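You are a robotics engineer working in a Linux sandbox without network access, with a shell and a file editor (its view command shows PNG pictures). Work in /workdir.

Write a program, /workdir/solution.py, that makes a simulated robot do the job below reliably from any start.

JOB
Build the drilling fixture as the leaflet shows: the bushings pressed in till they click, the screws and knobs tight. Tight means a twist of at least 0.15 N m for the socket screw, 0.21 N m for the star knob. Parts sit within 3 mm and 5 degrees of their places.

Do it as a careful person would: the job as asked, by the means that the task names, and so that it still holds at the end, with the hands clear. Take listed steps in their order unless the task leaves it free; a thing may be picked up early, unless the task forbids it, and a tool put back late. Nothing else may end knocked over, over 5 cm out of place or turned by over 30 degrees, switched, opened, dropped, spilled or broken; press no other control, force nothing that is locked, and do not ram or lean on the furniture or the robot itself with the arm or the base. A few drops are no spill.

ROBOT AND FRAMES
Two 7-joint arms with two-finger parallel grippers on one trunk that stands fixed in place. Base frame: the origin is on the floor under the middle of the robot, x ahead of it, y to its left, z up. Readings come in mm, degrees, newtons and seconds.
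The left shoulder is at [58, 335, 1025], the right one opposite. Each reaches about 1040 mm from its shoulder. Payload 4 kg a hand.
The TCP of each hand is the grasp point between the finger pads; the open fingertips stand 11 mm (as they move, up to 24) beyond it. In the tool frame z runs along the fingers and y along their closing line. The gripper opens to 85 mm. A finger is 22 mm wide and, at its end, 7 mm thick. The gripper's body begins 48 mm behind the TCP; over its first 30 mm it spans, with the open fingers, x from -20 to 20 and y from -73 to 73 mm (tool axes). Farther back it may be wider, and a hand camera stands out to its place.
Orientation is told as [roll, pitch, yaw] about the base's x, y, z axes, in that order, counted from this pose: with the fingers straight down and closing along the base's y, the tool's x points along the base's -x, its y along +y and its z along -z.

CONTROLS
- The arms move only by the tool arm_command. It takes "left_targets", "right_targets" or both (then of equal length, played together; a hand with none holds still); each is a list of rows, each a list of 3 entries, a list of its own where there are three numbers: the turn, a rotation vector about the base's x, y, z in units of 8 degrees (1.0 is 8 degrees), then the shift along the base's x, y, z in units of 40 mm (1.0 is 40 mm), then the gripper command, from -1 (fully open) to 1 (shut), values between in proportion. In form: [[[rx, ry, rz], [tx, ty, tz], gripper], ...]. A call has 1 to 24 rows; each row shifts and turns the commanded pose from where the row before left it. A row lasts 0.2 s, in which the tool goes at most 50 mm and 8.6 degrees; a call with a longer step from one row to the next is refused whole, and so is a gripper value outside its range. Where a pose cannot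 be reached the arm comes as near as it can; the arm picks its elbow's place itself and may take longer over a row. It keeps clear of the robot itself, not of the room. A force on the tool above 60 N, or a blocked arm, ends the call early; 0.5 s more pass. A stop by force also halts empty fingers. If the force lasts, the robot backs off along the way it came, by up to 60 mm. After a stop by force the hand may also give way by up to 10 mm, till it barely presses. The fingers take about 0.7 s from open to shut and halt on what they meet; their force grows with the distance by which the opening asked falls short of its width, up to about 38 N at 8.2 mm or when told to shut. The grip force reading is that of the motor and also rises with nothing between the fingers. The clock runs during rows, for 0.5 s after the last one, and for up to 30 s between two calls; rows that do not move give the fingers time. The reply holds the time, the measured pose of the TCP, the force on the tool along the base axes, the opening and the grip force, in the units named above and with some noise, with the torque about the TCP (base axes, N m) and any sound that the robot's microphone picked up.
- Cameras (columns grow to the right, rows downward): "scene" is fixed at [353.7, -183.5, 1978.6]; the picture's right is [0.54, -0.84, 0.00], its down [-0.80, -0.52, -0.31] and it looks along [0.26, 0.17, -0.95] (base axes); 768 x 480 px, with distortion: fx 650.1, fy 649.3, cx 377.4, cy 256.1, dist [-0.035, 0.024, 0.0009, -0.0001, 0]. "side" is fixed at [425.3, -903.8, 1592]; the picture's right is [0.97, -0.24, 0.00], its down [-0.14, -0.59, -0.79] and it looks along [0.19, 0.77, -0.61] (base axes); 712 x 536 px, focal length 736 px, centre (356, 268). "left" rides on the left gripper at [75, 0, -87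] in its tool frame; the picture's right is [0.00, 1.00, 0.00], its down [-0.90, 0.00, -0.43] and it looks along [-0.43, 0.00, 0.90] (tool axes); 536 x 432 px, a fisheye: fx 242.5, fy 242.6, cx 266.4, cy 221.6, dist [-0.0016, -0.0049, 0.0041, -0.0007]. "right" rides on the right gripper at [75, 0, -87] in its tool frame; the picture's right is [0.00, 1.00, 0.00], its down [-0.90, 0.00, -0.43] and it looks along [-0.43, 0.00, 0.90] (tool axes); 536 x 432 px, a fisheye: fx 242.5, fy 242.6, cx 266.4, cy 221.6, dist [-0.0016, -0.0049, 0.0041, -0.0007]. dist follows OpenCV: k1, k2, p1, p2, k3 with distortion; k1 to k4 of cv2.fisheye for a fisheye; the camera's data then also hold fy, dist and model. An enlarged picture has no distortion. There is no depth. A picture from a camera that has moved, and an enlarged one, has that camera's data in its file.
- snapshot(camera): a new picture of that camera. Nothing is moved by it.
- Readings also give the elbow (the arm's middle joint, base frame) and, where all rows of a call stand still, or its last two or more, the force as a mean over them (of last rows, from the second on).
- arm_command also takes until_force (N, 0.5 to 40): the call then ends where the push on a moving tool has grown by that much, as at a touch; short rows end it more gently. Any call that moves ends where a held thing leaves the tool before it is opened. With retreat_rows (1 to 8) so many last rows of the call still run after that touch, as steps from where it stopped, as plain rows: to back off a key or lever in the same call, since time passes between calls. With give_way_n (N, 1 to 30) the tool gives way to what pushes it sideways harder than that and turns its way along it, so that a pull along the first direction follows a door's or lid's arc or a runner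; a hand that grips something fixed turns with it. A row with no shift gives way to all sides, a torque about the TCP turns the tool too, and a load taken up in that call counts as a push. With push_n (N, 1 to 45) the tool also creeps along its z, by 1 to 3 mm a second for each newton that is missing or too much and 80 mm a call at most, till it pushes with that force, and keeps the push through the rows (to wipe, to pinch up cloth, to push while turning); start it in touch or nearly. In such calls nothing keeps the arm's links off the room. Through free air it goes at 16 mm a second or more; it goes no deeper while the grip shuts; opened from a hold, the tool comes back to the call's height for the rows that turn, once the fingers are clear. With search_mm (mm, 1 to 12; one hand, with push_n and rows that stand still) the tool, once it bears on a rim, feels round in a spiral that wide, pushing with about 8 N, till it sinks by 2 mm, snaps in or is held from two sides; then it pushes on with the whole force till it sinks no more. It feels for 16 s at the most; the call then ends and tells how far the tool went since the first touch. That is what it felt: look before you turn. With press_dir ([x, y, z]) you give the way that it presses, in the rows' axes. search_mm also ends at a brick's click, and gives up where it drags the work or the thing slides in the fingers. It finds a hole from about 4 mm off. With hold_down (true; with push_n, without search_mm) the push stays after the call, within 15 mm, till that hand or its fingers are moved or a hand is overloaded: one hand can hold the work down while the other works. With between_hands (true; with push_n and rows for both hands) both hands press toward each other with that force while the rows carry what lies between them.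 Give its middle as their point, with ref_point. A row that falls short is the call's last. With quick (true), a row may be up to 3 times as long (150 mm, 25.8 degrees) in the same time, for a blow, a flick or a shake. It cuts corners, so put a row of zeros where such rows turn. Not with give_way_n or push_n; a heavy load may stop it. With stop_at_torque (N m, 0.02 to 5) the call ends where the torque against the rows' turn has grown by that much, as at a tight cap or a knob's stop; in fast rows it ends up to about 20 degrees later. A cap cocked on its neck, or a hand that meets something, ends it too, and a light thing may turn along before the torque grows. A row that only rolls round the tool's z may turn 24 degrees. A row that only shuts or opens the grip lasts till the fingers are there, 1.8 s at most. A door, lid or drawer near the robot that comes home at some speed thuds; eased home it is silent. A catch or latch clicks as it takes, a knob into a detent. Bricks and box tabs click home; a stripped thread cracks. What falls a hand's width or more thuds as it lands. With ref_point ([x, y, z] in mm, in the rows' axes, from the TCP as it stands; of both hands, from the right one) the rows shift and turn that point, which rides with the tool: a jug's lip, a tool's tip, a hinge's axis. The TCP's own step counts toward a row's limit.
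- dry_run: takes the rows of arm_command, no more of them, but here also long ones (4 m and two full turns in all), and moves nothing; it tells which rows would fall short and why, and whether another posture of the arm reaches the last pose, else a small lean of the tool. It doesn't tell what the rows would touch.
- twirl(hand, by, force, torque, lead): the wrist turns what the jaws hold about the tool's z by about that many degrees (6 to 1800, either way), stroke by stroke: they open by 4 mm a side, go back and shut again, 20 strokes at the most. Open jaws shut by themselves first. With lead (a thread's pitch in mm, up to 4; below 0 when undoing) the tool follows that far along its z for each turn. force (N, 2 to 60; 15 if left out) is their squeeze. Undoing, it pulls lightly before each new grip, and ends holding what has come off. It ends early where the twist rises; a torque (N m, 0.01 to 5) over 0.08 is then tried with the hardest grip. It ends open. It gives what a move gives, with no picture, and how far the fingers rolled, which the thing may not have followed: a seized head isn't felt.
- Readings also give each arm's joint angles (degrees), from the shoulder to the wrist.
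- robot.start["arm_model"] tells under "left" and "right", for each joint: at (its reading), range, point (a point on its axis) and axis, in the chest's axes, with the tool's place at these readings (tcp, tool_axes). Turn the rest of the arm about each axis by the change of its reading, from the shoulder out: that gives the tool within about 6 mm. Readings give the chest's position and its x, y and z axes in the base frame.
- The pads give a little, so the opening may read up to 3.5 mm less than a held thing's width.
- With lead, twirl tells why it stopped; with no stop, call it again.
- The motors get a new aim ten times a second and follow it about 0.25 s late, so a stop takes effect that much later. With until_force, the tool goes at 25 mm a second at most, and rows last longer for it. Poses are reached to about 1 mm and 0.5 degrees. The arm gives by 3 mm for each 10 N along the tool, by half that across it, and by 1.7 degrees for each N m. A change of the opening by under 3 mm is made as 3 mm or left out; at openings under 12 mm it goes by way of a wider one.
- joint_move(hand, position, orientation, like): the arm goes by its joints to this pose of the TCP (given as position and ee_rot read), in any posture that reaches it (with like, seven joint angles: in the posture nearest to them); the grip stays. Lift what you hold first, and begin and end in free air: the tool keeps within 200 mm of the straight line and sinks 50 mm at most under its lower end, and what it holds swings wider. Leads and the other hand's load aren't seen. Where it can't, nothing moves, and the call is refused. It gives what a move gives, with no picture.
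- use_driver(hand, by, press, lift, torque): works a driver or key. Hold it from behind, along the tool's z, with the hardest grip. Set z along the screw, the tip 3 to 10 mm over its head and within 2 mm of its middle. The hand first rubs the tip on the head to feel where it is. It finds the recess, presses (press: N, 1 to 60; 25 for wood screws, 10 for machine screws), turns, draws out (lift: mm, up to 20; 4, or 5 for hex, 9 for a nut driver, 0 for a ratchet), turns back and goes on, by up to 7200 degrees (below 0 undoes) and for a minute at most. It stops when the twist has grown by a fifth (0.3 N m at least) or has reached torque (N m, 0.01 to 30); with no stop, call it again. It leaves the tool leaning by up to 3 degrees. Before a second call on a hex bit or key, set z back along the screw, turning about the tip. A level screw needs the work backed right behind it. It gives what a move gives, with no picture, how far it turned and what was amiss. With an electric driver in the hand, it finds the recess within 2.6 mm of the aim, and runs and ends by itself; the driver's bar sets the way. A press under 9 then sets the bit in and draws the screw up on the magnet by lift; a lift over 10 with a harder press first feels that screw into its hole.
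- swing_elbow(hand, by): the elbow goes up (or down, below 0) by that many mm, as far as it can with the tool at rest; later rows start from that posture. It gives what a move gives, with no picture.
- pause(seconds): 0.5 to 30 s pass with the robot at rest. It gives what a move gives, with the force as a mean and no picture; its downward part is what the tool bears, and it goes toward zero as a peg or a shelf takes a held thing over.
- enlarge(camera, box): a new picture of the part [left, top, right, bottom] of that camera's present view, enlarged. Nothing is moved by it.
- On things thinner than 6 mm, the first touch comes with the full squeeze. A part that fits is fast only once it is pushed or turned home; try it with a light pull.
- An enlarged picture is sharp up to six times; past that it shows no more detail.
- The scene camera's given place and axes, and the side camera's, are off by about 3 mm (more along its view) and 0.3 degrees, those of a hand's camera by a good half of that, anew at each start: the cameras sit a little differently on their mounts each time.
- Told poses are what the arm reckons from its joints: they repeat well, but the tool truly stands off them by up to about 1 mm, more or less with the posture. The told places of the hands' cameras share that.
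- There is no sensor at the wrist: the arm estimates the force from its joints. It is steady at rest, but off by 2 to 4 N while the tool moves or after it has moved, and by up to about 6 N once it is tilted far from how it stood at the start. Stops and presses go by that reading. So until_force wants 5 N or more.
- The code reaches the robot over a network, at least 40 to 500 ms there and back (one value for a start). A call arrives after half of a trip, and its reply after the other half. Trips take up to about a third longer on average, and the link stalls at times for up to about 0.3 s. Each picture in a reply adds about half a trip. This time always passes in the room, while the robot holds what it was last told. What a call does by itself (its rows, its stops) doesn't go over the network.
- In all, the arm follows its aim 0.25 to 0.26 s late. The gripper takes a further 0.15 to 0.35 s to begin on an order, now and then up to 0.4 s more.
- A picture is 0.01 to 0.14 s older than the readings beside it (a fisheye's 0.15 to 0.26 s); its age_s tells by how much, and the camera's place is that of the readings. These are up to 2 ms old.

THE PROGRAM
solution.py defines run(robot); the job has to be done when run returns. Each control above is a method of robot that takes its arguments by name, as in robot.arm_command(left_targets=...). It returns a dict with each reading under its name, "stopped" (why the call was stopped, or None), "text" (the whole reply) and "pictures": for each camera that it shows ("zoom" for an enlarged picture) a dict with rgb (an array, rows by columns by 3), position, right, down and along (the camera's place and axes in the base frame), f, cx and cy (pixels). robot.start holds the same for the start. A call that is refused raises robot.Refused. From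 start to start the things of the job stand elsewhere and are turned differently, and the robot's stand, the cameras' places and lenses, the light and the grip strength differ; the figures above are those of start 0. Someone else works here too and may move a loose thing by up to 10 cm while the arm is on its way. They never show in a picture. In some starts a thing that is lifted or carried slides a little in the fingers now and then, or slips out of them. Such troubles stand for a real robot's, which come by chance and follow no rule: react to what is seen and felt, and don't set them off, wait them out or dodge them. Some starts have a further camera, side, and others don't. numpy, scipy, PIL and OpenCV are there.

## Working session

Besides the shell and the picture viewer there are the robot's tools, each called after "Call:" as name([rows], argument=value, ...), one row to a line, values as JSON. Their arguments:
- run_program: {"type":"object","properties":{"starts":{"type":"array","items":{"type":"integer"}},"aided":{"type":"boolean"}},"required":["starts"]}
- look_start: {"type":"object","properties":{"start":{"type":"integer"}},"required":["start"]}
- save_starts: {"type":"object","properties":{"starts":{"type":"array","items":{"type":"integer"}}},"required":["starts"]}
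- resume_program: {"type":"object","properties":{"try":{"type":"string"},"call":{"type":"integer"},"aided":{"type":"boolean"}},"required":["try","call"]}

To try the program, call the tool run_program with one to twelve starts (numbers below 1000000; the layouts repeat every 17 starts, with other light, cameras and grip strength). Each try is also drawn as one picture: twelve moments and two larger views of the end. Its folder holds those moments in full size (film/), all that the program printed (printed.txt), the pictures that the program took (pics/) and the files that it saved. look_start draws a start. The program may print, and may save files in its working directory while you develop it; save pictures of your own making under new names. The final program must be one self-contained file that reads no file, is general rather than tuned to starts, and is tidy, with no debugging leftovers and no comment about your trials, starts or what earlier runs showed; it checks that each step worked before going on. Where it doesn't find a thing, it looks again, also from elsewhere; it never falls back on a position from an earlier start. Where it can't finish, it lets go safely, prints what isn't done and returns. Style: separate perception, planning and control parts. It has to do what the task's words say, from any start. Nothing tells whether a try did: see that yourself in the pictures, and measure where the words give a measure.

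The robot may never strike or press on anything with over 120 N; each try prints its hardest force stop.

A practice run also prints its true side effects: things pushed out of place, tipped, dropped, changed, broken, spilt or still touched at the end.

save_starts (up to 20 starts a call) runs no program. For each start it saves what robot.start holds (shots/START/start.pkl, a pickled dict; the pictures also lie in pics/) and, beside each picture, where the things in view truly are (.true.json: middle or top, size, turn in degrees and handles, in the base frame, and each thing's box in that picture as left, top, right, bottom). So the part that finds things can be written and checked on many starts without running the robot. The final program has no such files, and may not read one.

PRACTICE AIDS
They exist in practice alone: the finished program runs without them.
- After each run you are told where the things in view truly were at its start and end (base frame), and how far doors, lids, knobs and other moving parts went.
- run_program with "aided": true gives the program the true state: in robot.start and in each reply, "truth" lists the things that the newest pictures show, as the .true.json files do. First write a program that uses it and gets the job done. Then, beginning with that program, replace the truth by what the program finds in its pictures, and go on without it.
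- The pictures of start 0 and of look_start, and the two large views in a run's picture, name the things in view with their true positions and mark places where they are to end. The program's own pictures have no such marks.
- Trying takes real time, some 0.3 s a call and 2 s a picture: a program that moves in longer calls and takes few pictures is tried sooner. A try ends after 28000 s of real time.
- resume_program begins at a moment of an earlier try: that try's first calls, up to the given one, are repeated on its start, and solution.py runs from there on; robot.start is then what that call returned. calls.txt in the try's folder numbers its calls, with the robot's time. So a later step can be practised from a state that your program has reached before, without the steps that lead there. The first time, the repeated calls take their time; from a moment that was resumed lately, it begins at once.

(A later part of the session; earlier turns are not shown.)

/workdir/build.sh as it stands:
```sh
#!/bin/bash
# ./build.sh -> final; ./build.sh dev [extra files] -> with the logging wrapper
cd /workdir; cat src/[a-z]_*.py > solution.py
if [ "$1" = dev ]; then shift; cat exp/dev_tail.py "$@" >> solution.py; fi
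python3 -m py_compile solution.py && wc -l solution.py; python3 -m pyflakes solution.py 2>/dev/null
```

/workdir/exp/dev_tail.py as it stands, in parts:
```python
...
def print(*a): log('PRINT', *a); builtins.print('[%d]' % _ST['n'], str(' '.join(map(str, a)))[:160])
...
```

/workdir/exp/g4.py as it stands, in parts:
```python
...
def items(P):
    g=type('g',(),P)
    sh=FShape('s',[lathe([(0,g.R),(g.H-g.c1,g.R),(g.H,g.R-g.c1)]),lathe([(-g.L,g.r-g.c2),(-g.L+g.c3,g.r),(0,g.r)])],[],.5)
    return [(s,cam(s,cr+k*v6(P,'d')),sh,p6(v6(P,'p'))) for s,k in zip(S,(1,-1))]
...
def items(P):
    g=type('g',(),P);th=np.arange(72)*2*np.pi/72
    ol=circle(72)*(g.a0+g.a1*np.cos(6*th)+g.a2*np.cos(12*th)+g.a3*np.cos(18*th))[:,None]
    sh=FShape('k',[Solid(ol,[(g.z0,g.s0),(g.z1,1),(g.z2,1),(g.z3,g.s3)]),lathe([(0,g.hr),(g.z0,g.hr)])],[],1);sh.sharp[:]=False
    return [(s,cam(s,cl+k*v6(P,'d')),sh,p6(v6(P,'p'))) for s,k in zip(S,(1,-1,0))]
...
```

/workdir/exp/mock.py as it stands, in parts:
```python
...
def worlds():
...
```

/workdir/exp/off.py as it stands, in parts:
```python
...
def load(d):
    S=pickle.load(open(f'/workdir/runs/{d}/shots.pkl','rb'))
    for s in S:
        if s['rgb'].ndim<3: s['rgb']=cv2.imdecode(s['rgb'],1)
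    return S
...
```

Call:
run_program(starts=[502,503,504,505,506,507,508])

```text
start 502: the program ran to its end; ended at 178 s after 91 calls; force stops 0; side effects: none; picture: runs/026_start502/film.png
truly, at the start (base frame, mm): bushing bridge middle [655.0, 201.0, 756.0], turned -107.0 degrees; fixture fence middle [715.0, 32.0, 767.0], turned 0.0 degrees; stop pin middle [747.0, -345.0, 773.0], turned -90.0 degrees; socket screw middle [584.0, -228.0, 754.0], turned 158.0 degrees; socket screw middle [856.0, -71.0, 754.0], turned -95.0 degrees; star knob middle [796.0, 247.0, 753.0], turned -166.0 degrees; star knob middle [558.0, -2.0, 762.0], turned -120.0 degrees; red drill bushing middle [705.0, -345.0, 770.0], turned -90.0 degrees; yellow drill bushing middle [610.0, -345.0, 770.0], turned -90.0 degrees; green drill bushing middle [657.0, -345.0, 770.0], turned -90.0 degrees; t-handle hex key middle [760.0, -435.0, 812.0], turned -90.0 degrees; fixture parts board middle [715.0, -150.0, 769.0], turned -90.0 degrees; drilling fixture base middle [725.0, -150.0, 777.0], turned -90.0 degrees
truly, at the end (base frame, mm): bushing bridge middle [655.0, 201.0, 756.0], turned -107.0 degrees; fixture fence middle [715.0, 32.0, 767.0], turned 0.0 degrees; stop pin middle [747.0, -345.0, 773.0], turned -90.0 degrees; socket screw middle [584.0, -228.0, 754.0], turned 158.0 degrees; socket screw middle [856.0, -71.0, 754.0], turned -95.0 degrees; star knob middle [796.0, 247.0, 753.0], turned -166.0 degrees; star knob middle [558.0, -2.0, 762.0], turned -120.0 degrees; red drill bushing middle [705.0, -345.0, 770.0], turned -90.0 degrees; yellow drill bushing middle [610.0, -345.0, 770.0], turned -90.0 degrees; green drill bushing middle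 [657.0, -345.0, 770.0], turned -90.0 degrees
[91] MISSING [] []
[91] FOUND bridg 655 200 756; knob 558 -2 762; knob 795 245 753; screw 856 -72 755; screw 583 -228 755
[91] LEAF ['[231.7 -32.6  -9. ] t0.0 y10.8']
[91] real 331 cpu 74 sim 106 MB 427

start 503: the program ran to its end; ended at 196 s after 108 calls; force stops 0; side effects: none; picture: runs/026_start503/film.png
truly, at the start (base frame, mm): bushing bridge middle [612.0, 192.0, 756.0], turned 58.0 degrees; fixture fence middle [715.0, 32.0, 767.0], turned 0.0 degrees; stop pin middle [747.0, -345.0, 773.0], turned -90.0 degrees; socket screw middle [570.0, -110.0, 754.0], turned -109.0 degrees; socket screw middle [623.0, -421.0, 754.0], turned 168.0 degrees; star knob middle [834.0, 258.0, 753.0], turned 155.0 degrees; star knob middle [906.0, -23.0, 755.0], turned 104.0 degrees; red drill bushing middle [705.0, -345.0, 770.0], turned -90.0 degrees; yellow drill bushing middle [610.0, -345.0, 770.0], turned -90.0 degrees; green drill bushing middle [657.0, -345.0, 770.0], turned -90.0 degrees; drilling fixture base middle [725.0, -150.0, 777.0], turned -90.0 degrees; t-handle hex key middle [760.0, -435.0, 812.0], turned -90.0 degrees; fixture parts board middle [715.0, -150.0, 769.0], turned -90.0 degrees
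truly, at the end (base frame, mm): bushing bridge middle [612.0, 192.0, 756.0], turned 58.0 degrees; fixture fence middle [715.0, 32.0, 767.0], turned 0.0 degrees; stop pin middle [747.0, -345.0, 773.0], turned -90.0 degrees; socket screw middle [570.0, -110.0, 754.0], turned -109.0 degrees; socket screw middle [623.0, -421.0, 754.0], turned 168.0 degrees; star knob middle [834.0, 258.0, 753.0], turned 155.0 degrees; star knob middle [906.0, -23.0, 755.0], turned 104.0 degrees; red drill bushing middle [705.0, -345.0, 770.0], turned -90.0 degrees; yellow drill bushing middle [610.0, -345.0, 770.0], turned -90.0 degrees; green drill bushing middle [657.0, -345.0, 770.0], turned -90.0 degrees
[108] MISSING [] []
[108] FOUND bridg 612 191 756; knob 833 257 753; knob 905 -23 755; screw 623 -421 755; screw 570 -110 755
[108] LEAF ['[239.6 -16.7  -9. ] t0.0 y7.1']
[108] real 344 cpu 80 sim 115 MB 441

start 504: the program ran to its end; ended at 176 s after 90 calls; force stops 0; side effects: none; picture: runs/026_start504/film.png
truly, at the start (base frame, mm): bushing bridge middle [867.0, -137.0, 756.0], turned -91.0 degrees; fixture fence middle [715.0, 32.0, 767.0], turned 0.0 degrees; stop pin middle [747.0, -345.0, 773.0], turned -90.0 degrees; socket screw middle [604.0, -419.0, 754.0], turned -34.0 degrees; socket screw middle [620.0, -199.0, 754.0], turned -137.0 degrees; star knob middle [705.0, 170.0, 762.0], turned 10.0 degrees; star knob middle [669.0, 264.0, 753.0], turned 71.0 degrees; red drill bushing middle [705.0, -345.0, 770.0], turned -90.0 degrees; yellow drill bushing middle [610.0, -345.0, 770.0], turned -90.0 degrees; green drill bushing middle [657.0, -345.0, 770.0], turned -90.0 degrees; t-handle hex key middle [760.0, -435.0, 812.0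], turned -90.0 degrees; fixture parts board middle [715.0, -150.0, 769.0], turned -90.0 degrees; drilling fixture base middle [725.0, -150.0, 777.0], turned -90.0 degrees
truly, at the end (base frame, mm): bushing bridge middle [867.0, -137.0, 756.0], turned -91.0 degrees; fixture fence middle [715.0, 32.0, 767.0], turned 0.0 degrees; stop pin middle [747.0, -345.0, 773.0], turned -90.0 degrees; socket screw middle [604.0, -419.0, 754.0], turned -34.0 degrees; socket screw middle [620.0, -199.0, 754.0], turned -137.0 degrees; star knob middle [705.0, 170.0, 762.0], turned 10.0 degrees; star knob middle [669.0, 264.0, 753.0], turned 71.0 degrees; red drill bushing middle [705.0, -345.0, 770.0], turned -90.0 degrees; yellow drill bushing middle [610.0, -345.0, 770.0], turned -90.0 degrees; green drill bushing middle [657.0, -345.0, 770.0], turned -90.0 degrees
[90] MISSING [] []
[90] FOUND bridg 867 -137 756; knob 668 264 753; knob 705 170 762; screw 620 -198 755; screw 604 -419 755
[90] LEAF ['[203.2 -87.8  -9. ] t0.0 y-4.4']
[90] real 325 cpu 75 sim 101 MB 422

start 505: the program ran to its end; ended at 192 s after 93 calls; force stops 0; side effects: none; picture: runs/026_start505/film.png
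truly, at the start (base frame, mm): bushing bridge middle [767.0, 255.0, 753.0], turned 123.0 degrees; fixture fence middle [715.0, 32.0, 767.0], turned 0.0 degrees; stop pin middle [747.0, -345.0, 773.0], turned -90.0 degrees; socket screw middle [860.0, -139.0, 754.0], turned -78.0 degrees; socket screw middle [584.0, -315.0, 754.0], turned 146.0 degrees; star knob middle [610.0, -156.0, 762.0], turned -28.0 degrees; star knob middle [548.0, 59.0, 762.0], turned 15.0 degrees; red drill bushing middle [705.0, -345.0, 770.0], turned -90.0 degrees; yellow drill bushing middle [610.0, -345.0, 770.0], turned -90.0 degrees; green drill bushing middle [657.0, -345.0, 770.0], turned -90.0 degrees; t-handle hex key middle [760.0, -435.0, 812.0], turned -90.0 degrees; drilling fixture base middle [725.0, -150.0, 777.0], turned -90.0 degrees
truly, at the end (base frame, mm): bushing bridge middle [767.0, 255.0, 753.0], turned 123.0 degrees; fixture fence middle [715.0, 32.0, 767.0], turned 0.0 degrees; stop pin middle [747.0, -345.0, 773.0], turned -90.0 degrees; socket screw middle [860.0, -139.0, 754.0], turned -78.0 degrees; socket screw middle [584.0, -315.0, 754.0], turned 146.0 degrees; star knob middle [610.0, -156.0, 762.0], turned -28.0 degrees; star knob middle [548.0, 59.0, 762.0], turned 15.0 degrees; red drill bushing middle [705.0, -345.0, 770.0], turned -90.0 degrees; yellow drill bushing middle [610.0, -345.0, 770.0], turned -90.0 degrees; green drill bushing middle [657.0, -345.0, 770.0], turned -90.0 degrees
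[93] MISSING [] []
[93] FOUND bridg 768 255 753; knob 549 59 762; knob 610 -156 762; screw 860 -140 755; screw 584 -314 755
[93] LEAF ['[233.1 -27.2  -9. ] t0.0 y3.0']
[93] real 332 cpu 72 sim 114 MB 419

start 506: the program ran to its end; ended at 200 s after 93 calls; force stops 0; side effects: none; picture: runs/026_start506/film.png
truly, at the start (base frame, mm): bushing bridge middle [656.0, 355.0, 753.0], turned 90.0 degrees; fixture fence middle [658.0, 207.0, 767.0], turned -3.0 degrees; stop pin middle [747.0, -245.0, 773.0], turned -90.0 degrees; socket screw middle [581.0, -129.0, 754.0], turned 118.0 degrees; socket screw middle [574.0, -312.0, 754.0], turned -127.0 degrees; star knob middle [788.0, 327.0, 753.0], turned 119.0 degrees; star knob middle [851.0, 37.0, 762.0], turned -34.0 degrees; red drill bushing middle [705.0, -245.0, 770.0], turned -90.0 degrees; yellow drill bushing middle [610.0, -245.0, 770.0], turned -90.0 degrees; green drill bushing middle [657.0, -245.0, 770.0], turned -90.0 degrees; t-handle hex key middle [760.0, -335.0, 812.0], turned -90.0 degrees; drilling fixture base middle [725.0, -50.0, 777.0], turned -90.0 degrees; fixture parts board middle [715.0, -50.0, 769.0], turned -90.0 degrees
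truly, at the end (base frame, mm): bushing bridge middle [656.0, 355.0, 753.0], turned 90.0 degrees; fixture fence middle [658.0, 207.0, 767.0], turned -3.0 degrees; stop pin middle [747.0, -245.0, 773.0], turned -90.0 degrees; socket screw middle [581.0, -129.0, 754.0], turned 118.0 degrees; socket screw middle [574.0, -312.0, 754.0], turned -127.0 degrees; star knob middle [788.0, 327.0, 753.0], turned 119.0 degrees; star knob middle [851.0, 37.0, 762.0], turned -34.0 degrees; red drill bushing middle [705.0, -245.0, 770.0], turned -90.0 degrees; yellow drill bushing middle [610.0, -245.0, 770.0], turned -90.0 degrees; green drill bushing middle [657.0, -245.0, 770.0], turned -90.0 degrees; hinge box middle [610.0, -685.0, 748.0], turned -6.0 degrees
[93] MISSING [] []
[93] FOUND bridg 656 355 753; knob 787 326 753; knob 850 36 762; screw 572 -312 755; screw 581 -129 755
[93] LEAF ['[ 241.3 -106.1   -9. ] t0.0 y1.1']
[93] real 356 cpu 92 sim 107 MB 397

start 507: the program ran to its end; ended at 171 s after 96 calls; force stops 0; side effects: none; picture: runs/026_start507/film.png
truly, at the start (base frame, mm): bushing bridge middle [717.0, 464.0, 752.0], turned 152.0 degrees; fixture fence middle [715.0, 232.0, 767.0], turned 0.0 degrees; stop pin middle [747.0, -145.0, 773.0], turned -90.0 degrees; socket screw middle [718.0, -109.0, 754.0], turned -87.0 degrees; socket screw middle [851.0, -57.0, 754.0], turned -178.0 degrees; star knob middle [507.0, 70.0, 756.0], turned -87.0 degrees; star knob middle [581.0, 148.0, 762.0], turned -117.0 degrees; red drill bushing middle [705.0, -145.0, 770.0], turned -90.0 degrees; yellow drill bushing middle [610.0, -145.0, 770.0], turned -90.0 degrees; green drill bushing middle [657.0, -145.0, 770.0], turned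 -90.0 degrees; t-handle hex key middle [760.0, -235.0, 812.0], turned -90.0 degrees; fixture parts board middle [715.0, 50.0, 769.0], turned -90.0 degrees; drilling fixture base middle [725.0, 50.0, 777.0], turned -90.0 degrees
truly, at the end (base frame, mm): bushing bridge middle [717.0, 464.0, 752.0], turned 152.0 degrees; fixture fence middle [715.0, 232.0, 767.0], turned 0.0 degrees; stop pin middle [747.0, -145.0, 773.0], turned -90.0 degrees; socket screw middle [718.0, -109.0, 754.0], turned -87.0 degrees; socket screw middle [851.0, -57.0, 754.0], turned -178.0 degrees; star knob middle [507.0, 70.0, 756.0], turned -87.0 degrees; star knob middle [581.0, 148.0, 762.0], turned -117.0 degrees; red drill bushing middle [705.0, -145.0, 770.0], turned -90.0 degrees; yellow drill bushing middle [610.0, -145.0, 770.0], turned -90.0 degrees; green drill bushing middle [657.0, -145.0, 770.0], turned -90.0 degrees; hinge box middle [610.0, -585.0, 748.0], turned -6.0 degrees
[96] MISSING [] []
[96] FOUND bridg 720 465 748; knob 581 147 762; knob 507 69 757; screw 717 -110 755; screw 849 -58 755
[96] LEAF ['[252.2 -73.   -9. ] t0.0 y4.1']
[96] real 333 cpu 77 sim 101 MB 419

start 508: the program ran to its end; ended at 164 s after 91 calls; force stops 0; side effects: none; picture: runs/026_start508/film.png
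truly, at the start (base frame, mm): bushing bridge middle [835.0, 281.0, 754.0], turned 113.0 degrees; fixture fence middle [715.0, 82.0, 767.0], turned 0.0 degrees; stop pin middle [747.0, -295.0, 773.0], turned -90.0 degrees; socket screw middle [856.0, -315.0, 754.0], turned 50.0 degrees; socket screw middle [655.0, -383.0, 754.0], turned -63.0 degrees; star knob middle [598.0, 242.0, 762.0], turned -35.0 degrees; star knob middle [591.0, 306.0, 753.0], turned 14.0 degrees; red drill bushing middle [705.0, -295.0, 770.0], turned -90.0 degrees; yellow drill bushing middle [610.0, -295.0, 770.0], turned -90.0 degrees; green drill bushing middle [657.0, -295.0, 770.0], turned -90.0 degrees; t-handle hex key middle [760.0, -385.0, 812.0], turned -90.0 degrees; drilling fixture base middle [725.0, -100.0, 777.0], turned -90.0 degrees; fixture parts board middle [715.0, -100.0, 769.0], turned -90.0 degrees
truly, at the end (base frame, mm): bushing bridge middle [835.0, 281.0, 754.0], turned 113.0 degrees; fixture fence middle [715.0, 82.0, 767.0], turned 0.0 degrees; stop pin middle [747.0, -295.0, 773.0], turned -90.0 degrees; socket screw middle [856.0, -315.0, 754.0], turned 50.0 degrees; socket screw middle [655.0, -383.0, 754.0], turned -63.0 degrees; star knob middle [598.0, 242.0, 762.0], turned -35.0 degrees; star knob middle [591.0, 306.0, 753.0], turned 14.0 degrees; red drill bushing middle [705.0, -295.0, 770.0], turned -90.0 degrees; yellow drill bushing middle [610.0, -295.0, 770.0], turned -90.0 degrees; green drill bushing middle [657.0, -295.0, 770.0], turned -90.0 degrees
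[91] MISSING [] []
[91] FOUND bridg 835 281 755; knob 598 241 762; knob 590 305 753; screw 856 -315 756; screw 654 -383 756
[91] LEAF ['[246.3   5.4  -9. ] t0.0 y-5.7']
[91] real 314 cpu 68 sim 96 MB 432
```

```bash
cd /workdir; bash build.sh; grep -h "find_slid leaf" runs/026_*/log.txt | cut -c1-100
```

```text
2290 solution.py
[55 106s]   #39 find_slid leaflet 0.98 [ 945.7 -183.6  740.8] t0.0 y10.6 (1.5s)
[55 115s]   #39 find_slid leaflet 0.87 [ 954.3 -166.9  740.8] t0.0 y7.1 (1.9s)
[54 101s]   #39 find_slid leaflet 0.74 [ 919.2 -236.9  740.8] t0.0 y-4.3 (1.6s)
[54 114s]   #39 find_slid leaflet 0.94 [ 948.5 -177.9  740.3] t0.0 y2.9 (1.6s)
[56 107s]   #39 find_slid leaflet 0.95 [ 955.5 -156.6  740.4] t0.0 y1.1 (1.6s)
[57 101s]   #39 find_slid leaflet 0.88 [967.1 -24.3 740.8] t0.0 y4.0 (1.4s)
[55 96s]   #39 find_slid leaflet 0.86 [960.7 -94.8 741. ] t0.0 y-5.7 (1.6s)
```

```bash
cd /workdir; export OMP_NUM_THREADS=1; python - <<'E'
import pickle,numpy as np
W=pickle.load(open('exp/worlds.pkl','rb'))
for s,w in sorted(W.items()):
    d=dict(w)
    if 'leaflet' in d: print(s,(np.linalg.inv(d['parts board'])@d['leaflet'])[:2,3].round(),end='; ')
E
echo; timeout 560 python exp/mock.py 6 7 10 11 12 8 2>&1 | cut -c1-130 | grep -E "==|GIVEUP|Setback|Not done|Error"
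```

```text
0 [224.   7.]; 1 [241. -12.]; 2 [236. 124.]; 3 [ 226. -126.]; 4 [248. -52.]; 5 [239.  86.]; 6 [ 211. -116.]; 7 [254.   5.]; 8 [206.  70.]; 9 [241. -32.]; 10 [239. -17.]; 11 [211. -87.]; 12 [235. -27.]; 14 [252. -73.]; 15 [246.   4.]; 16 [233.  32.]; 
== 6/0 picks 12 rows 2699 40s
Setback: the fingers cannot get at the socket screw.
== 7/0 picks 14 rows 2987 39s
Setback: the fingers cannot get at the fence.
== 10/0 picks 11 rows 2536 25s
== 11/0 picks 14 rows 2855 42s
Setback: the fingers cannot get at the bridge.
== 12/0 picks 14 rows 2871 40s
== 8/0 picks 11 rows 2464 33s
```

```bash
cd /workdir; bash build.sh; cp solution.py /tmp/sol_027.py; rm -rf /tmp/src_027; cp -r src /tmp/src_027; tail -5 solution.py
```

```text
2290 solution.py
        job.build()
    except Setback as setback:
        print(f"Giving up: {setback}.")
        job.let_go()
    job.finish()
```

Call:
run_program(starts=[300,301,312,313,314,315,316])

```text
start 300: the program ran to its end; ended at 2679 s after 1329 calls; force stops 0; side effects: none; picture: runs/027_start300/film.png
truly, at the start (base frame, mm): bushing bridge middle [867.0, -137.0, 756.0], turned -91.0 degrees; fixture fence middle [715.0, 32.0, 767.0], turned 0.0 degrees; stop pin middle [747.0, -345.0, 773.0], turned -90.0 degrees; socket screw middle [604.0, -419.0, 754.0], turned -34.0 degrees; socket screw middle [620.0, -199.0, 754.0], turned -137.0 degrees; star knob middle [705.0, 170.0, 762.0], turned 10.0 degrees; star knob middle [669.0, 264.0, 753.0], turned 71.0 degrees; red drill bushing middle [705.0, -345.0, 770.0], turned -90.0 degrees; yellow drill bushing middle [610.0, -345.0, 770.0], turned -90.0 degrees; green drill bushing middle [657.0, -345.0, 770.0], turned -90.0 degrees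; t-handle hex key middle [760.0, -435.0, 812.0], turned -90.0 degrees; fixture parts board middle [715.0, -150.0, 769.0], turned -90.0 degrees; drilling fixture base middle [725.0, -150.0, 777.0], turned -90.0 degrees
truly, at the end (base frame, mm): bushing bridge middle [704.0, -152.0, 796.0], turned -90.0 degrees; fixture fence middle [774.0, -152.0, 778.0], turned 90.0 degrees; stop pin middle [668.0, -197.0, 769.0], turned -129.0 degrees; socket screw middle [705.0, -72.0, 794.0], turned -144.0 degrees; socket screw middle [704.0, -232.0, 794.0], turned -20.0 degrees; star knob middle [774.0, -222.0, 802.0], turned 0.0 degrees; star knob middle [775.0, -82.0, 802.0], turned -45.0 degrees; red drill bushing middle [704.0, -114.0, 802.0], turned -64.0 degrees; yellow drill bushing middle [704.0, -152.0, 802.0], turned -64.0 degrees; green drill bushing middle [704.0, -190.0, 802.0], turned -43.0 degrees
Setback: the socket screw is not between the fingers.
Setback: the fingers cannot get at the bridge.
Setback: the socket screw is not between the fingers.
The left screw bears 0.19 N m.
The right screw bears 0.20 N m.
The left knob bears 0.54 N m.
The right knob bears 0.44 N m.
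The drilling fixture is built.

start 301: the program ran to its end; ended at 2475 s after 1237 calls; force stops 0; side effects: none; picture: runs/027_start301/film.png
truly, at the start (base frame, mm): bushing bridge middle [767.0, 255.0, 753.0], turned 123.0 degrees; fixture fence middle [715.0, 32.0, 767.0], turned 0.0 degrees; stop pin middle [747.0, -345.0, 773.0], turned -90.0 degrees; socket screw middle [860.0, -139.0, 754.0], turned -78.0 degrees; socket screw middle [584.0, -315.0, 754.0], turned 146.0 degrees; star knob middle [610.0, -156.0, 762.0], turned -28.0 degrees; star knob middle [548.0, 59.0, 762.0], turned 15.0 degrees; red drill bushing middle [705.0, -345.0, 770.0], turned -90.0 degrees; yellow drill bushing middle [610.0, -345.0, 770.0], turned -90.0 degrees; green drill bushing middle [657.0, -345.0, 770.0], turned -90.0 degrees; t-handle hex key middle [760.0, -435.0, 812.0], turned -90.0 degrees
truly, at the end (base frame, mm): bushing bridge middle [707.0, -150.0, 796.0], turned -90.0 degrees; fixture fence middle [777.0, -149.0, 778.0], turned 90.0 degrees; stop pin middle [672.0, -195.0, 769.0], turned -38.0 degrees; socket screw middle [707.0, -70.0, 794.0], turned 123.0 degrees; socket screw middle [707.0, -230.0, 794.0], turned 52.0 degrees; star knob middle [777.0, -220.0, 802.0], turned -28.0 degrees; star knob middle [777.0, -80.0, 802.0], turned -30.0 degrees; red drill bushing middle [707.0, -112.0, 802.0], turned -124.0 degrees; yellow drill bushing middle [707.0, -150.0, 802.0], turned -86.0 degrees; green drill bushing middle [707.0, -188.0, 802.0], turned -90.0 degrees
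The left screw bears 0.20 N m.
The right screw bears 0.19 N m.
The left knob bears 0.47 N m.
The right knob bears 0.40 N m.
The drilling fixture is built.

start 312: the program ran to its end; ended at 2339 s after 1200 calls; force stops 0; side effects: none; picture: runs/027_start312/film.png
truly, at the start (base frame, mm): bushing bridge middle [774.0, 298.0, 757.0], turned 85.0 degrees; fixture fence middle [715.0, 132.0, 767.0], turned 0.0 degrees; stop pin middle [747.0, -245.0, 773.0], turned -90.0 degrees; socket screw middle [818.0, -207.0, 754.0], turned 55.0 degrees; socket screw middle [550.0, -62.0, 754.0], turned 120.0 degrees; star knob middle [855.0, 292.0, 762.0], turned 125.0 degrees; star knob middle [711.0, 366.0, 753.0], turned -96.0 degrees; red drill bushing middle [705.0, -245.0, 770.0], turned -90.0 degrees; yellow drill bushing middle [610.0, -245.0, 770.0], turned -90.0 degrees; green drill bushing middle [657.0, -245.0, 770.0], turned -90.0 degrees; t-handle hex key middle [760.0, -335.0, 812.0], turned -90.0 degrees; fixture parts board middle [715.0, -50.0, 769.0], turned -90.0 degrees; drilling fixture base middle [725.0, -50.0, 777.0], turned -90.0 degrees
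truly, at the end (base frame, mm): bushing bridge middle [704.0, -49.0, 796.0], turned -90.0 degrees; fixture fence middle [775.0, -49.0, 778.0], turned -90.0 degrees; stop pin middle [668.0, -94.0, 769.0], turned -41.0 degrees; socket screw middle [705.0, -129.0, 794.0], turned -96.0 degrees; socket screw middle [705.0, 31.0, 794.0], turned -119.0 degrees; star knob middle [775.0, -119.0, 802.0], turned 56.0 degrees; star knob middle [775.0, 21.0, 802.0], turned -133.0 degrees; red drill bushing middle [704.0, -11.0, 802.0], turned -48.0 degrees; yellow drill bushing middle [704.0, -49.0, 802.0], turned -71.0 degrees; green drill bushing middle [704.0, -87.0, 802.0], turned -55.0 degrees; hinge box middle [610.0, -685.0, 748.0], turned -6.0 degrees
Setback: the fingers cannot get at the socket screw.
The left screw bears 0.21 N m.
The right screw bears 0.23 N m.
The left knob bears 0.51 N m.
Setback: the star knob is no longer where it was.
The right knob bears 0.38 N m.
The drilling fixture is built.

start 313: the program ran to its end; ended at 2555 s after 1254 calls; force stops 0; side effects: none; picture: runs/027_start313/film.png
truly, at the start (base frame, mm): bushing bridge middle [598.0, 332.0, 759.0], turned 131.0 degrees; fixture fence middle [867.0, 170.0, 760.0], turned -92.0 degrees; stop pin middle [747.0, -145.0, 773.0], turned -90.0 degrees; socket screw middle [665.0, -210.0, 754.0], turned -104.0 degrees; socket screw middle [621.0, 28.0, 754.0], turned -150.0 degrees; star knob middle [822.0, 368.0, 762.0], turned -50.0 degrees; star knob middle [732.0, 396.0, 762.0], turned 56.0 degrees; red drill bushing middle [705.0, -145.0, 770.0], turned -90.0 degrees; yellow drill bushing middle [610.0, -145.0, 770.0], turned -90.0 degrees; green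 drill bushing middle [657.0, -145.0, 770.0], turned -90.0 degrees; t-handle hex key middle [760.0, -235.0, 812.0], turned -90.0 degrees; fixture parts board middle [715.0, 50.0, 769.0], turned -90.0 degrees; drilling fixture base middle [725.0, 50.0, 777.0], turned -90.0 degrees
truly, at the end (base frame, mm): bushing bridge middle [706.0, 51.0, 796.0], turned -90.0 degrees; fixture fence middle [776.0, 51.0, 778.0], turned -90.0 degrees; stop pin middle [670.0, 6.0, 769.0], turned -26.0 degrees; socket screw middle [706.0, -29.0, 794.0], turned 111.0 degrees; socket screw middle [706.0, 131.0, 794.0], turned 63.0 degrees; star knob middle [776.0, -19.0, 802.0], turned -91.0 degrees; star knob middle [776.0, 121.0, 802.0], turned -2.0 degrees; red drill bushing middle [706.0, 89.0, 802.0], turned -20.0 degrees; yellow drill bushing middle [706.0, 51.0, 802.0], turned -42.0 degrees; green drill bushing middle [706.0, 13.0, 802.0], turned -57.0 degrees; hinge box middle [610.0, -585.0, 748.0], turned -6.0 degrees
The left screw bears 0.21 N m.
The right screw bears 0.19 N m.
Setback: the fingers cannot get at the fence.
The left knob bears 0.52 N m.
The right knob bears 0.48 N m.
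The drilling fixture is built.

start 314: the program ran to its end; ended at 2608 s after 1172 calls; force stops 0; side effects: none; picture: runs/027_start314/film.png
truly, at the start (base frame, mm): bushing bridge middle [555.0, 86.0, 756.0], turned -106.0 degrees; fixture fence middle [842.0, 229.0, 751.0], turned -7.0 degrees; stop pin middle [747.0, -345.0, 773.0], turned -90.0 degrees; socket screw middle [658.0, -306.0, 754.0], turned -137.0 degrees; socket screw middle [596.0, -213.0, 754.0], turned -84.0 degrees; star knob middle [709.0, 24.0, 762.0], turned 2.0 degrees; star knob middle [689.0, 301.0, 753.0], turned -130.0 degrees; red drill bushing middle [705.0, -345.0, 770.0], turned -90.0 degrees; yellow drill bushing middle [610.0, -345.0, 770.0], turned -90.0 degrees; green drill bushing middle [657.0, -345.0, 770.0], turned -90.0 degrees; t-handle hex key middle [760.0, -435.0, 812.0], turned -90.0 degrees; fixture parts board middle [715.0, -150.0, 769.0], turned -90.0 degrees; drilling fixture base middle [725.0, -150.0, 777.0], turned -90.0 degrees
truly, at the end (base frame, mm): bushing bridge middle [707.0, -150.0, 796.0], turned -90.0 degrees; fixture fence middle [778.0, -151.0, 778.0], turned -90.0 degrees; stop pin middle [671.0, -196.0, 769.0], turned -42.0 degrees; socket screw middle [708.0, -71.0, 794.0], turned -94.0 degrees; socket screw middle [707.0, -231.0, 794.0], turned -168.0 degrees; star knob middle [777.0, -221.0, 802.0], turned -29.0 degrees; star knob middle [778.0, -81.0, 802.0], turned -165.0 degrees; red drill bushing middle [707.0, -112.0, 802.0], turned -63.0 degrees; yellow drill bushing middle [707.0, -150.0, 802.0], turned -87.0 degrees; green drill bushing middle [707.0, -188.0, 802.0], turned -49.0 degrees
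The left screw bears 0.19 N m.
The right screw bears 0.17 N m.
The left knob bears 0.58 N m.
The right knob bears 0.41 N m.
The drilling fixture is built.

start 315: the program ran to its end; ended at 2564 s after 1150 calls; force stops 0; side effects: none; picture: runs/027_start315/film.png
truly, at the start (base frame, mm): bushing bridge middle [655.0, 201.0, 756.0], turned -107.0 degrees; fixture fence middle [715.0, 32.0, 767.0], turned 0.0 degrees; stop pin middle [747.0, -345.0, 773.0], turned -90.0 degrees; socket screw middle [584.0, -228.0, 754.0], turned 158.0 degrees; socket screw middle [856.0, -71.0, 754.0], turned -95.0 degrees; star knob middle [796.0, 247.0, 753.0], turned -166.0 degrees; star knob middle [558.0, -2.0, 762.0], turned -120.0 degrees; red drill bushing middle [705.0, -345.0, 770.0], turned -90.0 degrees; yellow drill bushing middle [610.0, -345.0, 770.0], turned -90.0 degrees; green drill bushing middle [657.0, -345.0, 770.0], turned -90.0 degrees; t-handle hex key middle [760.0, -435.0, 812.0], turned -90.0 degrees; drilling fixture base middle [725.0, -150.0, 777.0], turned -90.0 degrees
truly, at the end (base frame, mm): bushing bridge middle [703.0, -150.0, 796.0], turned -90.0 degrees; fixture fence middle [774.0, -150.0, 778.0], turned 90.0 degrees; stop pin middle [668.0, -196.0, 769.0], turned -40.0 degrees; socket screw middle [704.0, -231.0, 794.0], turned -154.0 degrees; socket screw middle [703.0, -71.0, 794.0], turned 123.0 degrees; star knob middle [773.0, -80.0, 802.0], turned 137.0 degrees; star knob middle [774.0, -220.0, 802.0], turned -153.0 degrees; red drill bushing middle [703.0, -112.0, 802.0], turned -61.0 degrees; yellow drill bushing middle [703.0, -150.0, 802.0], turned -76.0 degrees; green drill bushing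 middle [704.0, -188.0, 802.0], turned -93.0 degrees
The left screw bears 0.22 N m.
The right screw bears 0.20 N m.
The left knob bears 0.52 N m.
The right knob bears 0.65 N m.
The drilling fixture is built.

start 316: the program ran to its end; ended at 2539 s after 1132 calls; force stops 0; side effects: none; picture: runs/027_start316/film.png
truly, at the start (base frame, mm): bushing bridge middle [612.0, 192.0, 756.0], turned 58.0 degrees; fixture fence middle [715.0, 32.0, 767.0], turned 0.0 degrees; stop pin middle [747.0, -345.0, 773.0], turned -90.0 degrees; socket screw middle [570.0, -110.0, 754.0], turned -109.0 degrees; socket screw middle [623.0, -421.0, 754.0], turned 168.0 degrees; star knob middle [834.0, 258.0, 753.0], turned 155.0 degrees; star knob middle [906.0, -23.0, 755.0], turned 104.0 degrees; red drill bushing middle [705.0, -345.0, 770.0], turned -90.0 degrees; yellow drill bushing middle [610.0, -345.0, 770.0], turned -90.0 degrees; green drill bushing middle [657.0, -345.0, 770.0], turned -90.0 degrees; t-handle hex key middle [760.0, -435.0, 812.0], turned -90.0 degrees; drilling fixture base middle [725.0, -150.0, 777.0], turned -90.0 degrees; fixture parts board middle [715.0, -150.0, 769.0], turned -90.0 degrees
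truly, at the end (base frame, mm): bushing bridge middle [704.0, -150.0, 796.0], turned -90.0 degrees; fixture fence middle [774.0, -150.0, 778.0], turned 90.0 degrees; stop pin middle [668.0, -195.0, 769.0], turned -41.0 degrees; socket screw middle [704.0, -70.0, 794.0], turned -152.0 degrees; socket screw middle [704.0, -230.0, 794.0], turned -106.0 degrees; star knob middle [774.0, -80.0, 802.0], turned 77.0 degrees; star knob middle [774.0, -220.0, 802.0], turned 117.0 degrees; red drill bushing middle [704.0, -112.0, 802.0], turned -63.0 degrees; yellow drill bushing middle [704.0, -150.0, 802.0], turned -72.0 degrees; green drill bushing middle [704.0, -188.0, 802.0], turned -49.0 degrees
Setback: the bridge is not between the fingers.
The left screw bears 0.26 N m.
The right screw bears 0.21 N m.
The left knob bears 0.33 N m.
The right knob bears 0.65 N m.
The drilling fixture is built.
```

```bash
cd /workdir
python - <<'E'
import ast,re,collections
s=open('/workdir/solution.py').read();t=ast.parse(s)
names=collections.Counter()
for n in ast.walk(t):
    if isinstance(n,ast.Name) and isinstance(n.ctx,ast.Load): names[n.id]+=1
    if isinstance(n,ast.Attribute) and isinstance(n.ctx,ast.Load): names[n.attr]+=1
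for n in ast.walk(t):
    if isinstance(n,(ast.FunctionDef,ast.ClassDef)) and not names[n.name] and not n.name.startswith('__'): print('unused def',n.name)
    if isinstance(n,ast.Attribute) and isinstance(n.ctx,ast.Store) and not names[n.attr]: print('unused attr',n.attr)
    if isinstance(n,(ast.Import,ast.ImportFrom)):
        for a in n.names:
            if not names[a.asname or a.name]: print('unused import',a.name)
    if isinstance(n,ast.FunctionDef):
        L={m.id for m in ast.walk(n) if isinstance(m,ast.Name) and isinstance(m.ctx,ast.Load)}
        S={m.id for m in ast.walk(n) if isinstance(m,ast.Name) and isinstance(m.ctx,ast.Store)}|{a.arg for a in n.args.args}
        if S-L-{'_'}: print('unused in',n.name,S-L-{'_'})
for n in t.body:
    if isinstance(n,ast.Assign):
        for m in ast.walk(n.targets[0]):
            if isinstance(m,ast.Name) and not names[m.id]: print('unused const',m.id)
print([ (i+1,len(l)) for i,l in enumerate(s.split('\n')) if len(l)>120])
E
grep -n -i -E "open\(|pickle|truth|debug|trial|start [0-9]|layout|TODO|imwrite" solution.py; grep -n "#" solution.py | cut -c1-150
```

```text
[(522, 122), (1253, 122), (1357, 121), (1374, 121), (2175, 121), (2194, 125)]
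18:# ======================================================================================
19:# Geometry: poses and the shapes of the parts
20:# ======================================================================================
241:    symmetry: int = 360     # the smallest turn about its z that leaves it alike; 0 if it is round
242:    tilts: tuple = (0,)     # angles between its z and the vertical at which it can lie
243:    balance: float = 0.0    # z of its centre of mass
342:    entry: float        # it begins to go into its hole or onto its pins
343:    release: float      # the fingers let go
344:    rest: float = 0.0   # it may stay this high until it is pressed or turned home
479:# ======================================================================================
480:# Perception: finding shapes in pictures and fitting their edges
481:# ======================================================================================
483:DIRECTIONS = circle(16)[:8]     # the directions in which edge strength is mapped
484:SURE, LIKELY = 0.8, 0.55        # credits at which a sighting needs no rival, and counts at all
496:        self.scale = self.f / max(apply(inverse(camera), focus)[2], 30)     # pixels per mm
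862:# ======================================================================================
863:# Planning: reach, room, grasps, routes and viewpoints
864:# ======================================================================================
868:HOVER = 45      # height over a grasp from which the hand goes straight down
869:SHAKY = 2.5     # cost of a pinch from which on a small part is rather pushed to a better spot
922:        droop = joints[..., 5] * np.cos(np.radians(joints[..., 4]))     # near 0 the wrist may flip over
1058:    tool: np.ndarray        # the tool's pose in the part's frame
1062:    exact: bool = True      # whether the part can be fitted from this grasp
1063:    caution: float = 1.0    # the share of the hand's usual extra room that is kept
1164:        self.watched = fitting and kind.small       # the other hand needs a free view from its side
1395:# ======================================================================================
1396:# Control: the hands and the cameras
1397:# ======================================================================================
1626:# ======================================================================================
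1627:# The job: keeping track of things, and building the fixture
1628:# ======================================================================================
1640:        self.mirages = []       # sightings that a closer look did not bear out
1641:        self.first_trust = {}   # the credit that the board, the base and the leaflet had at first
1670:        world.add(BENCH, pose_of(ahead + 150 * UP))     # keeps the hands high until the bench has been seen
1949:        self.base_home = None       # where on the board the base stood before it was drawn near
```

View /workdir/runs/027_start316/film.png

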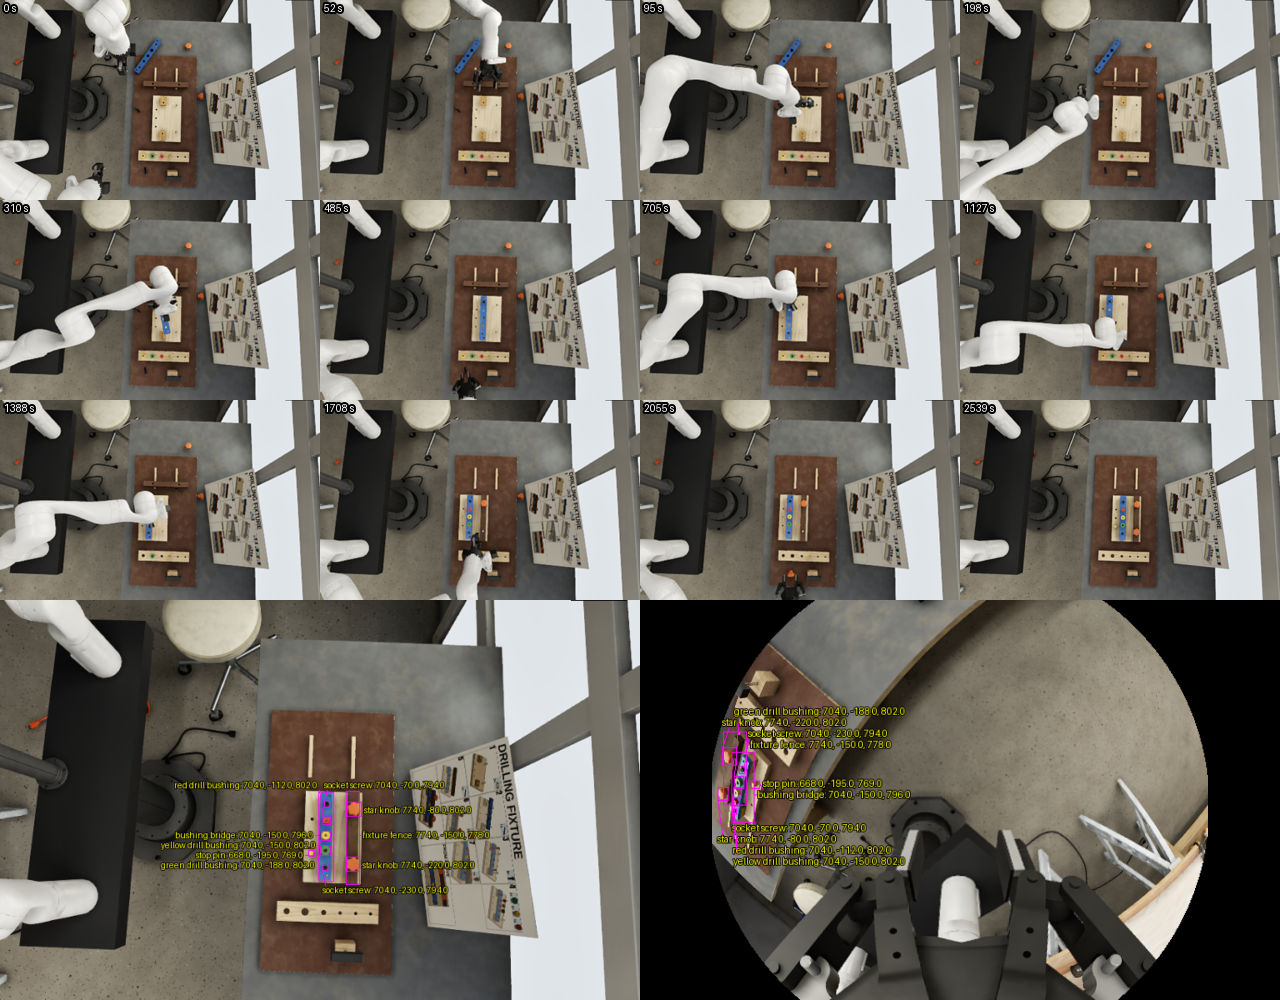

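```bash
cd /workdir; cmp solution.py /tmp/sol_027.py && echo same; wc -l solution.py; ls runs | tail -12
```

```text
same
2290 solution.py
026_start504
026_start505
026_start506
026_start507
026_start508
027_start300
027_start301
027_start312
027_start313
027_start314
027_start315
027_start316
```

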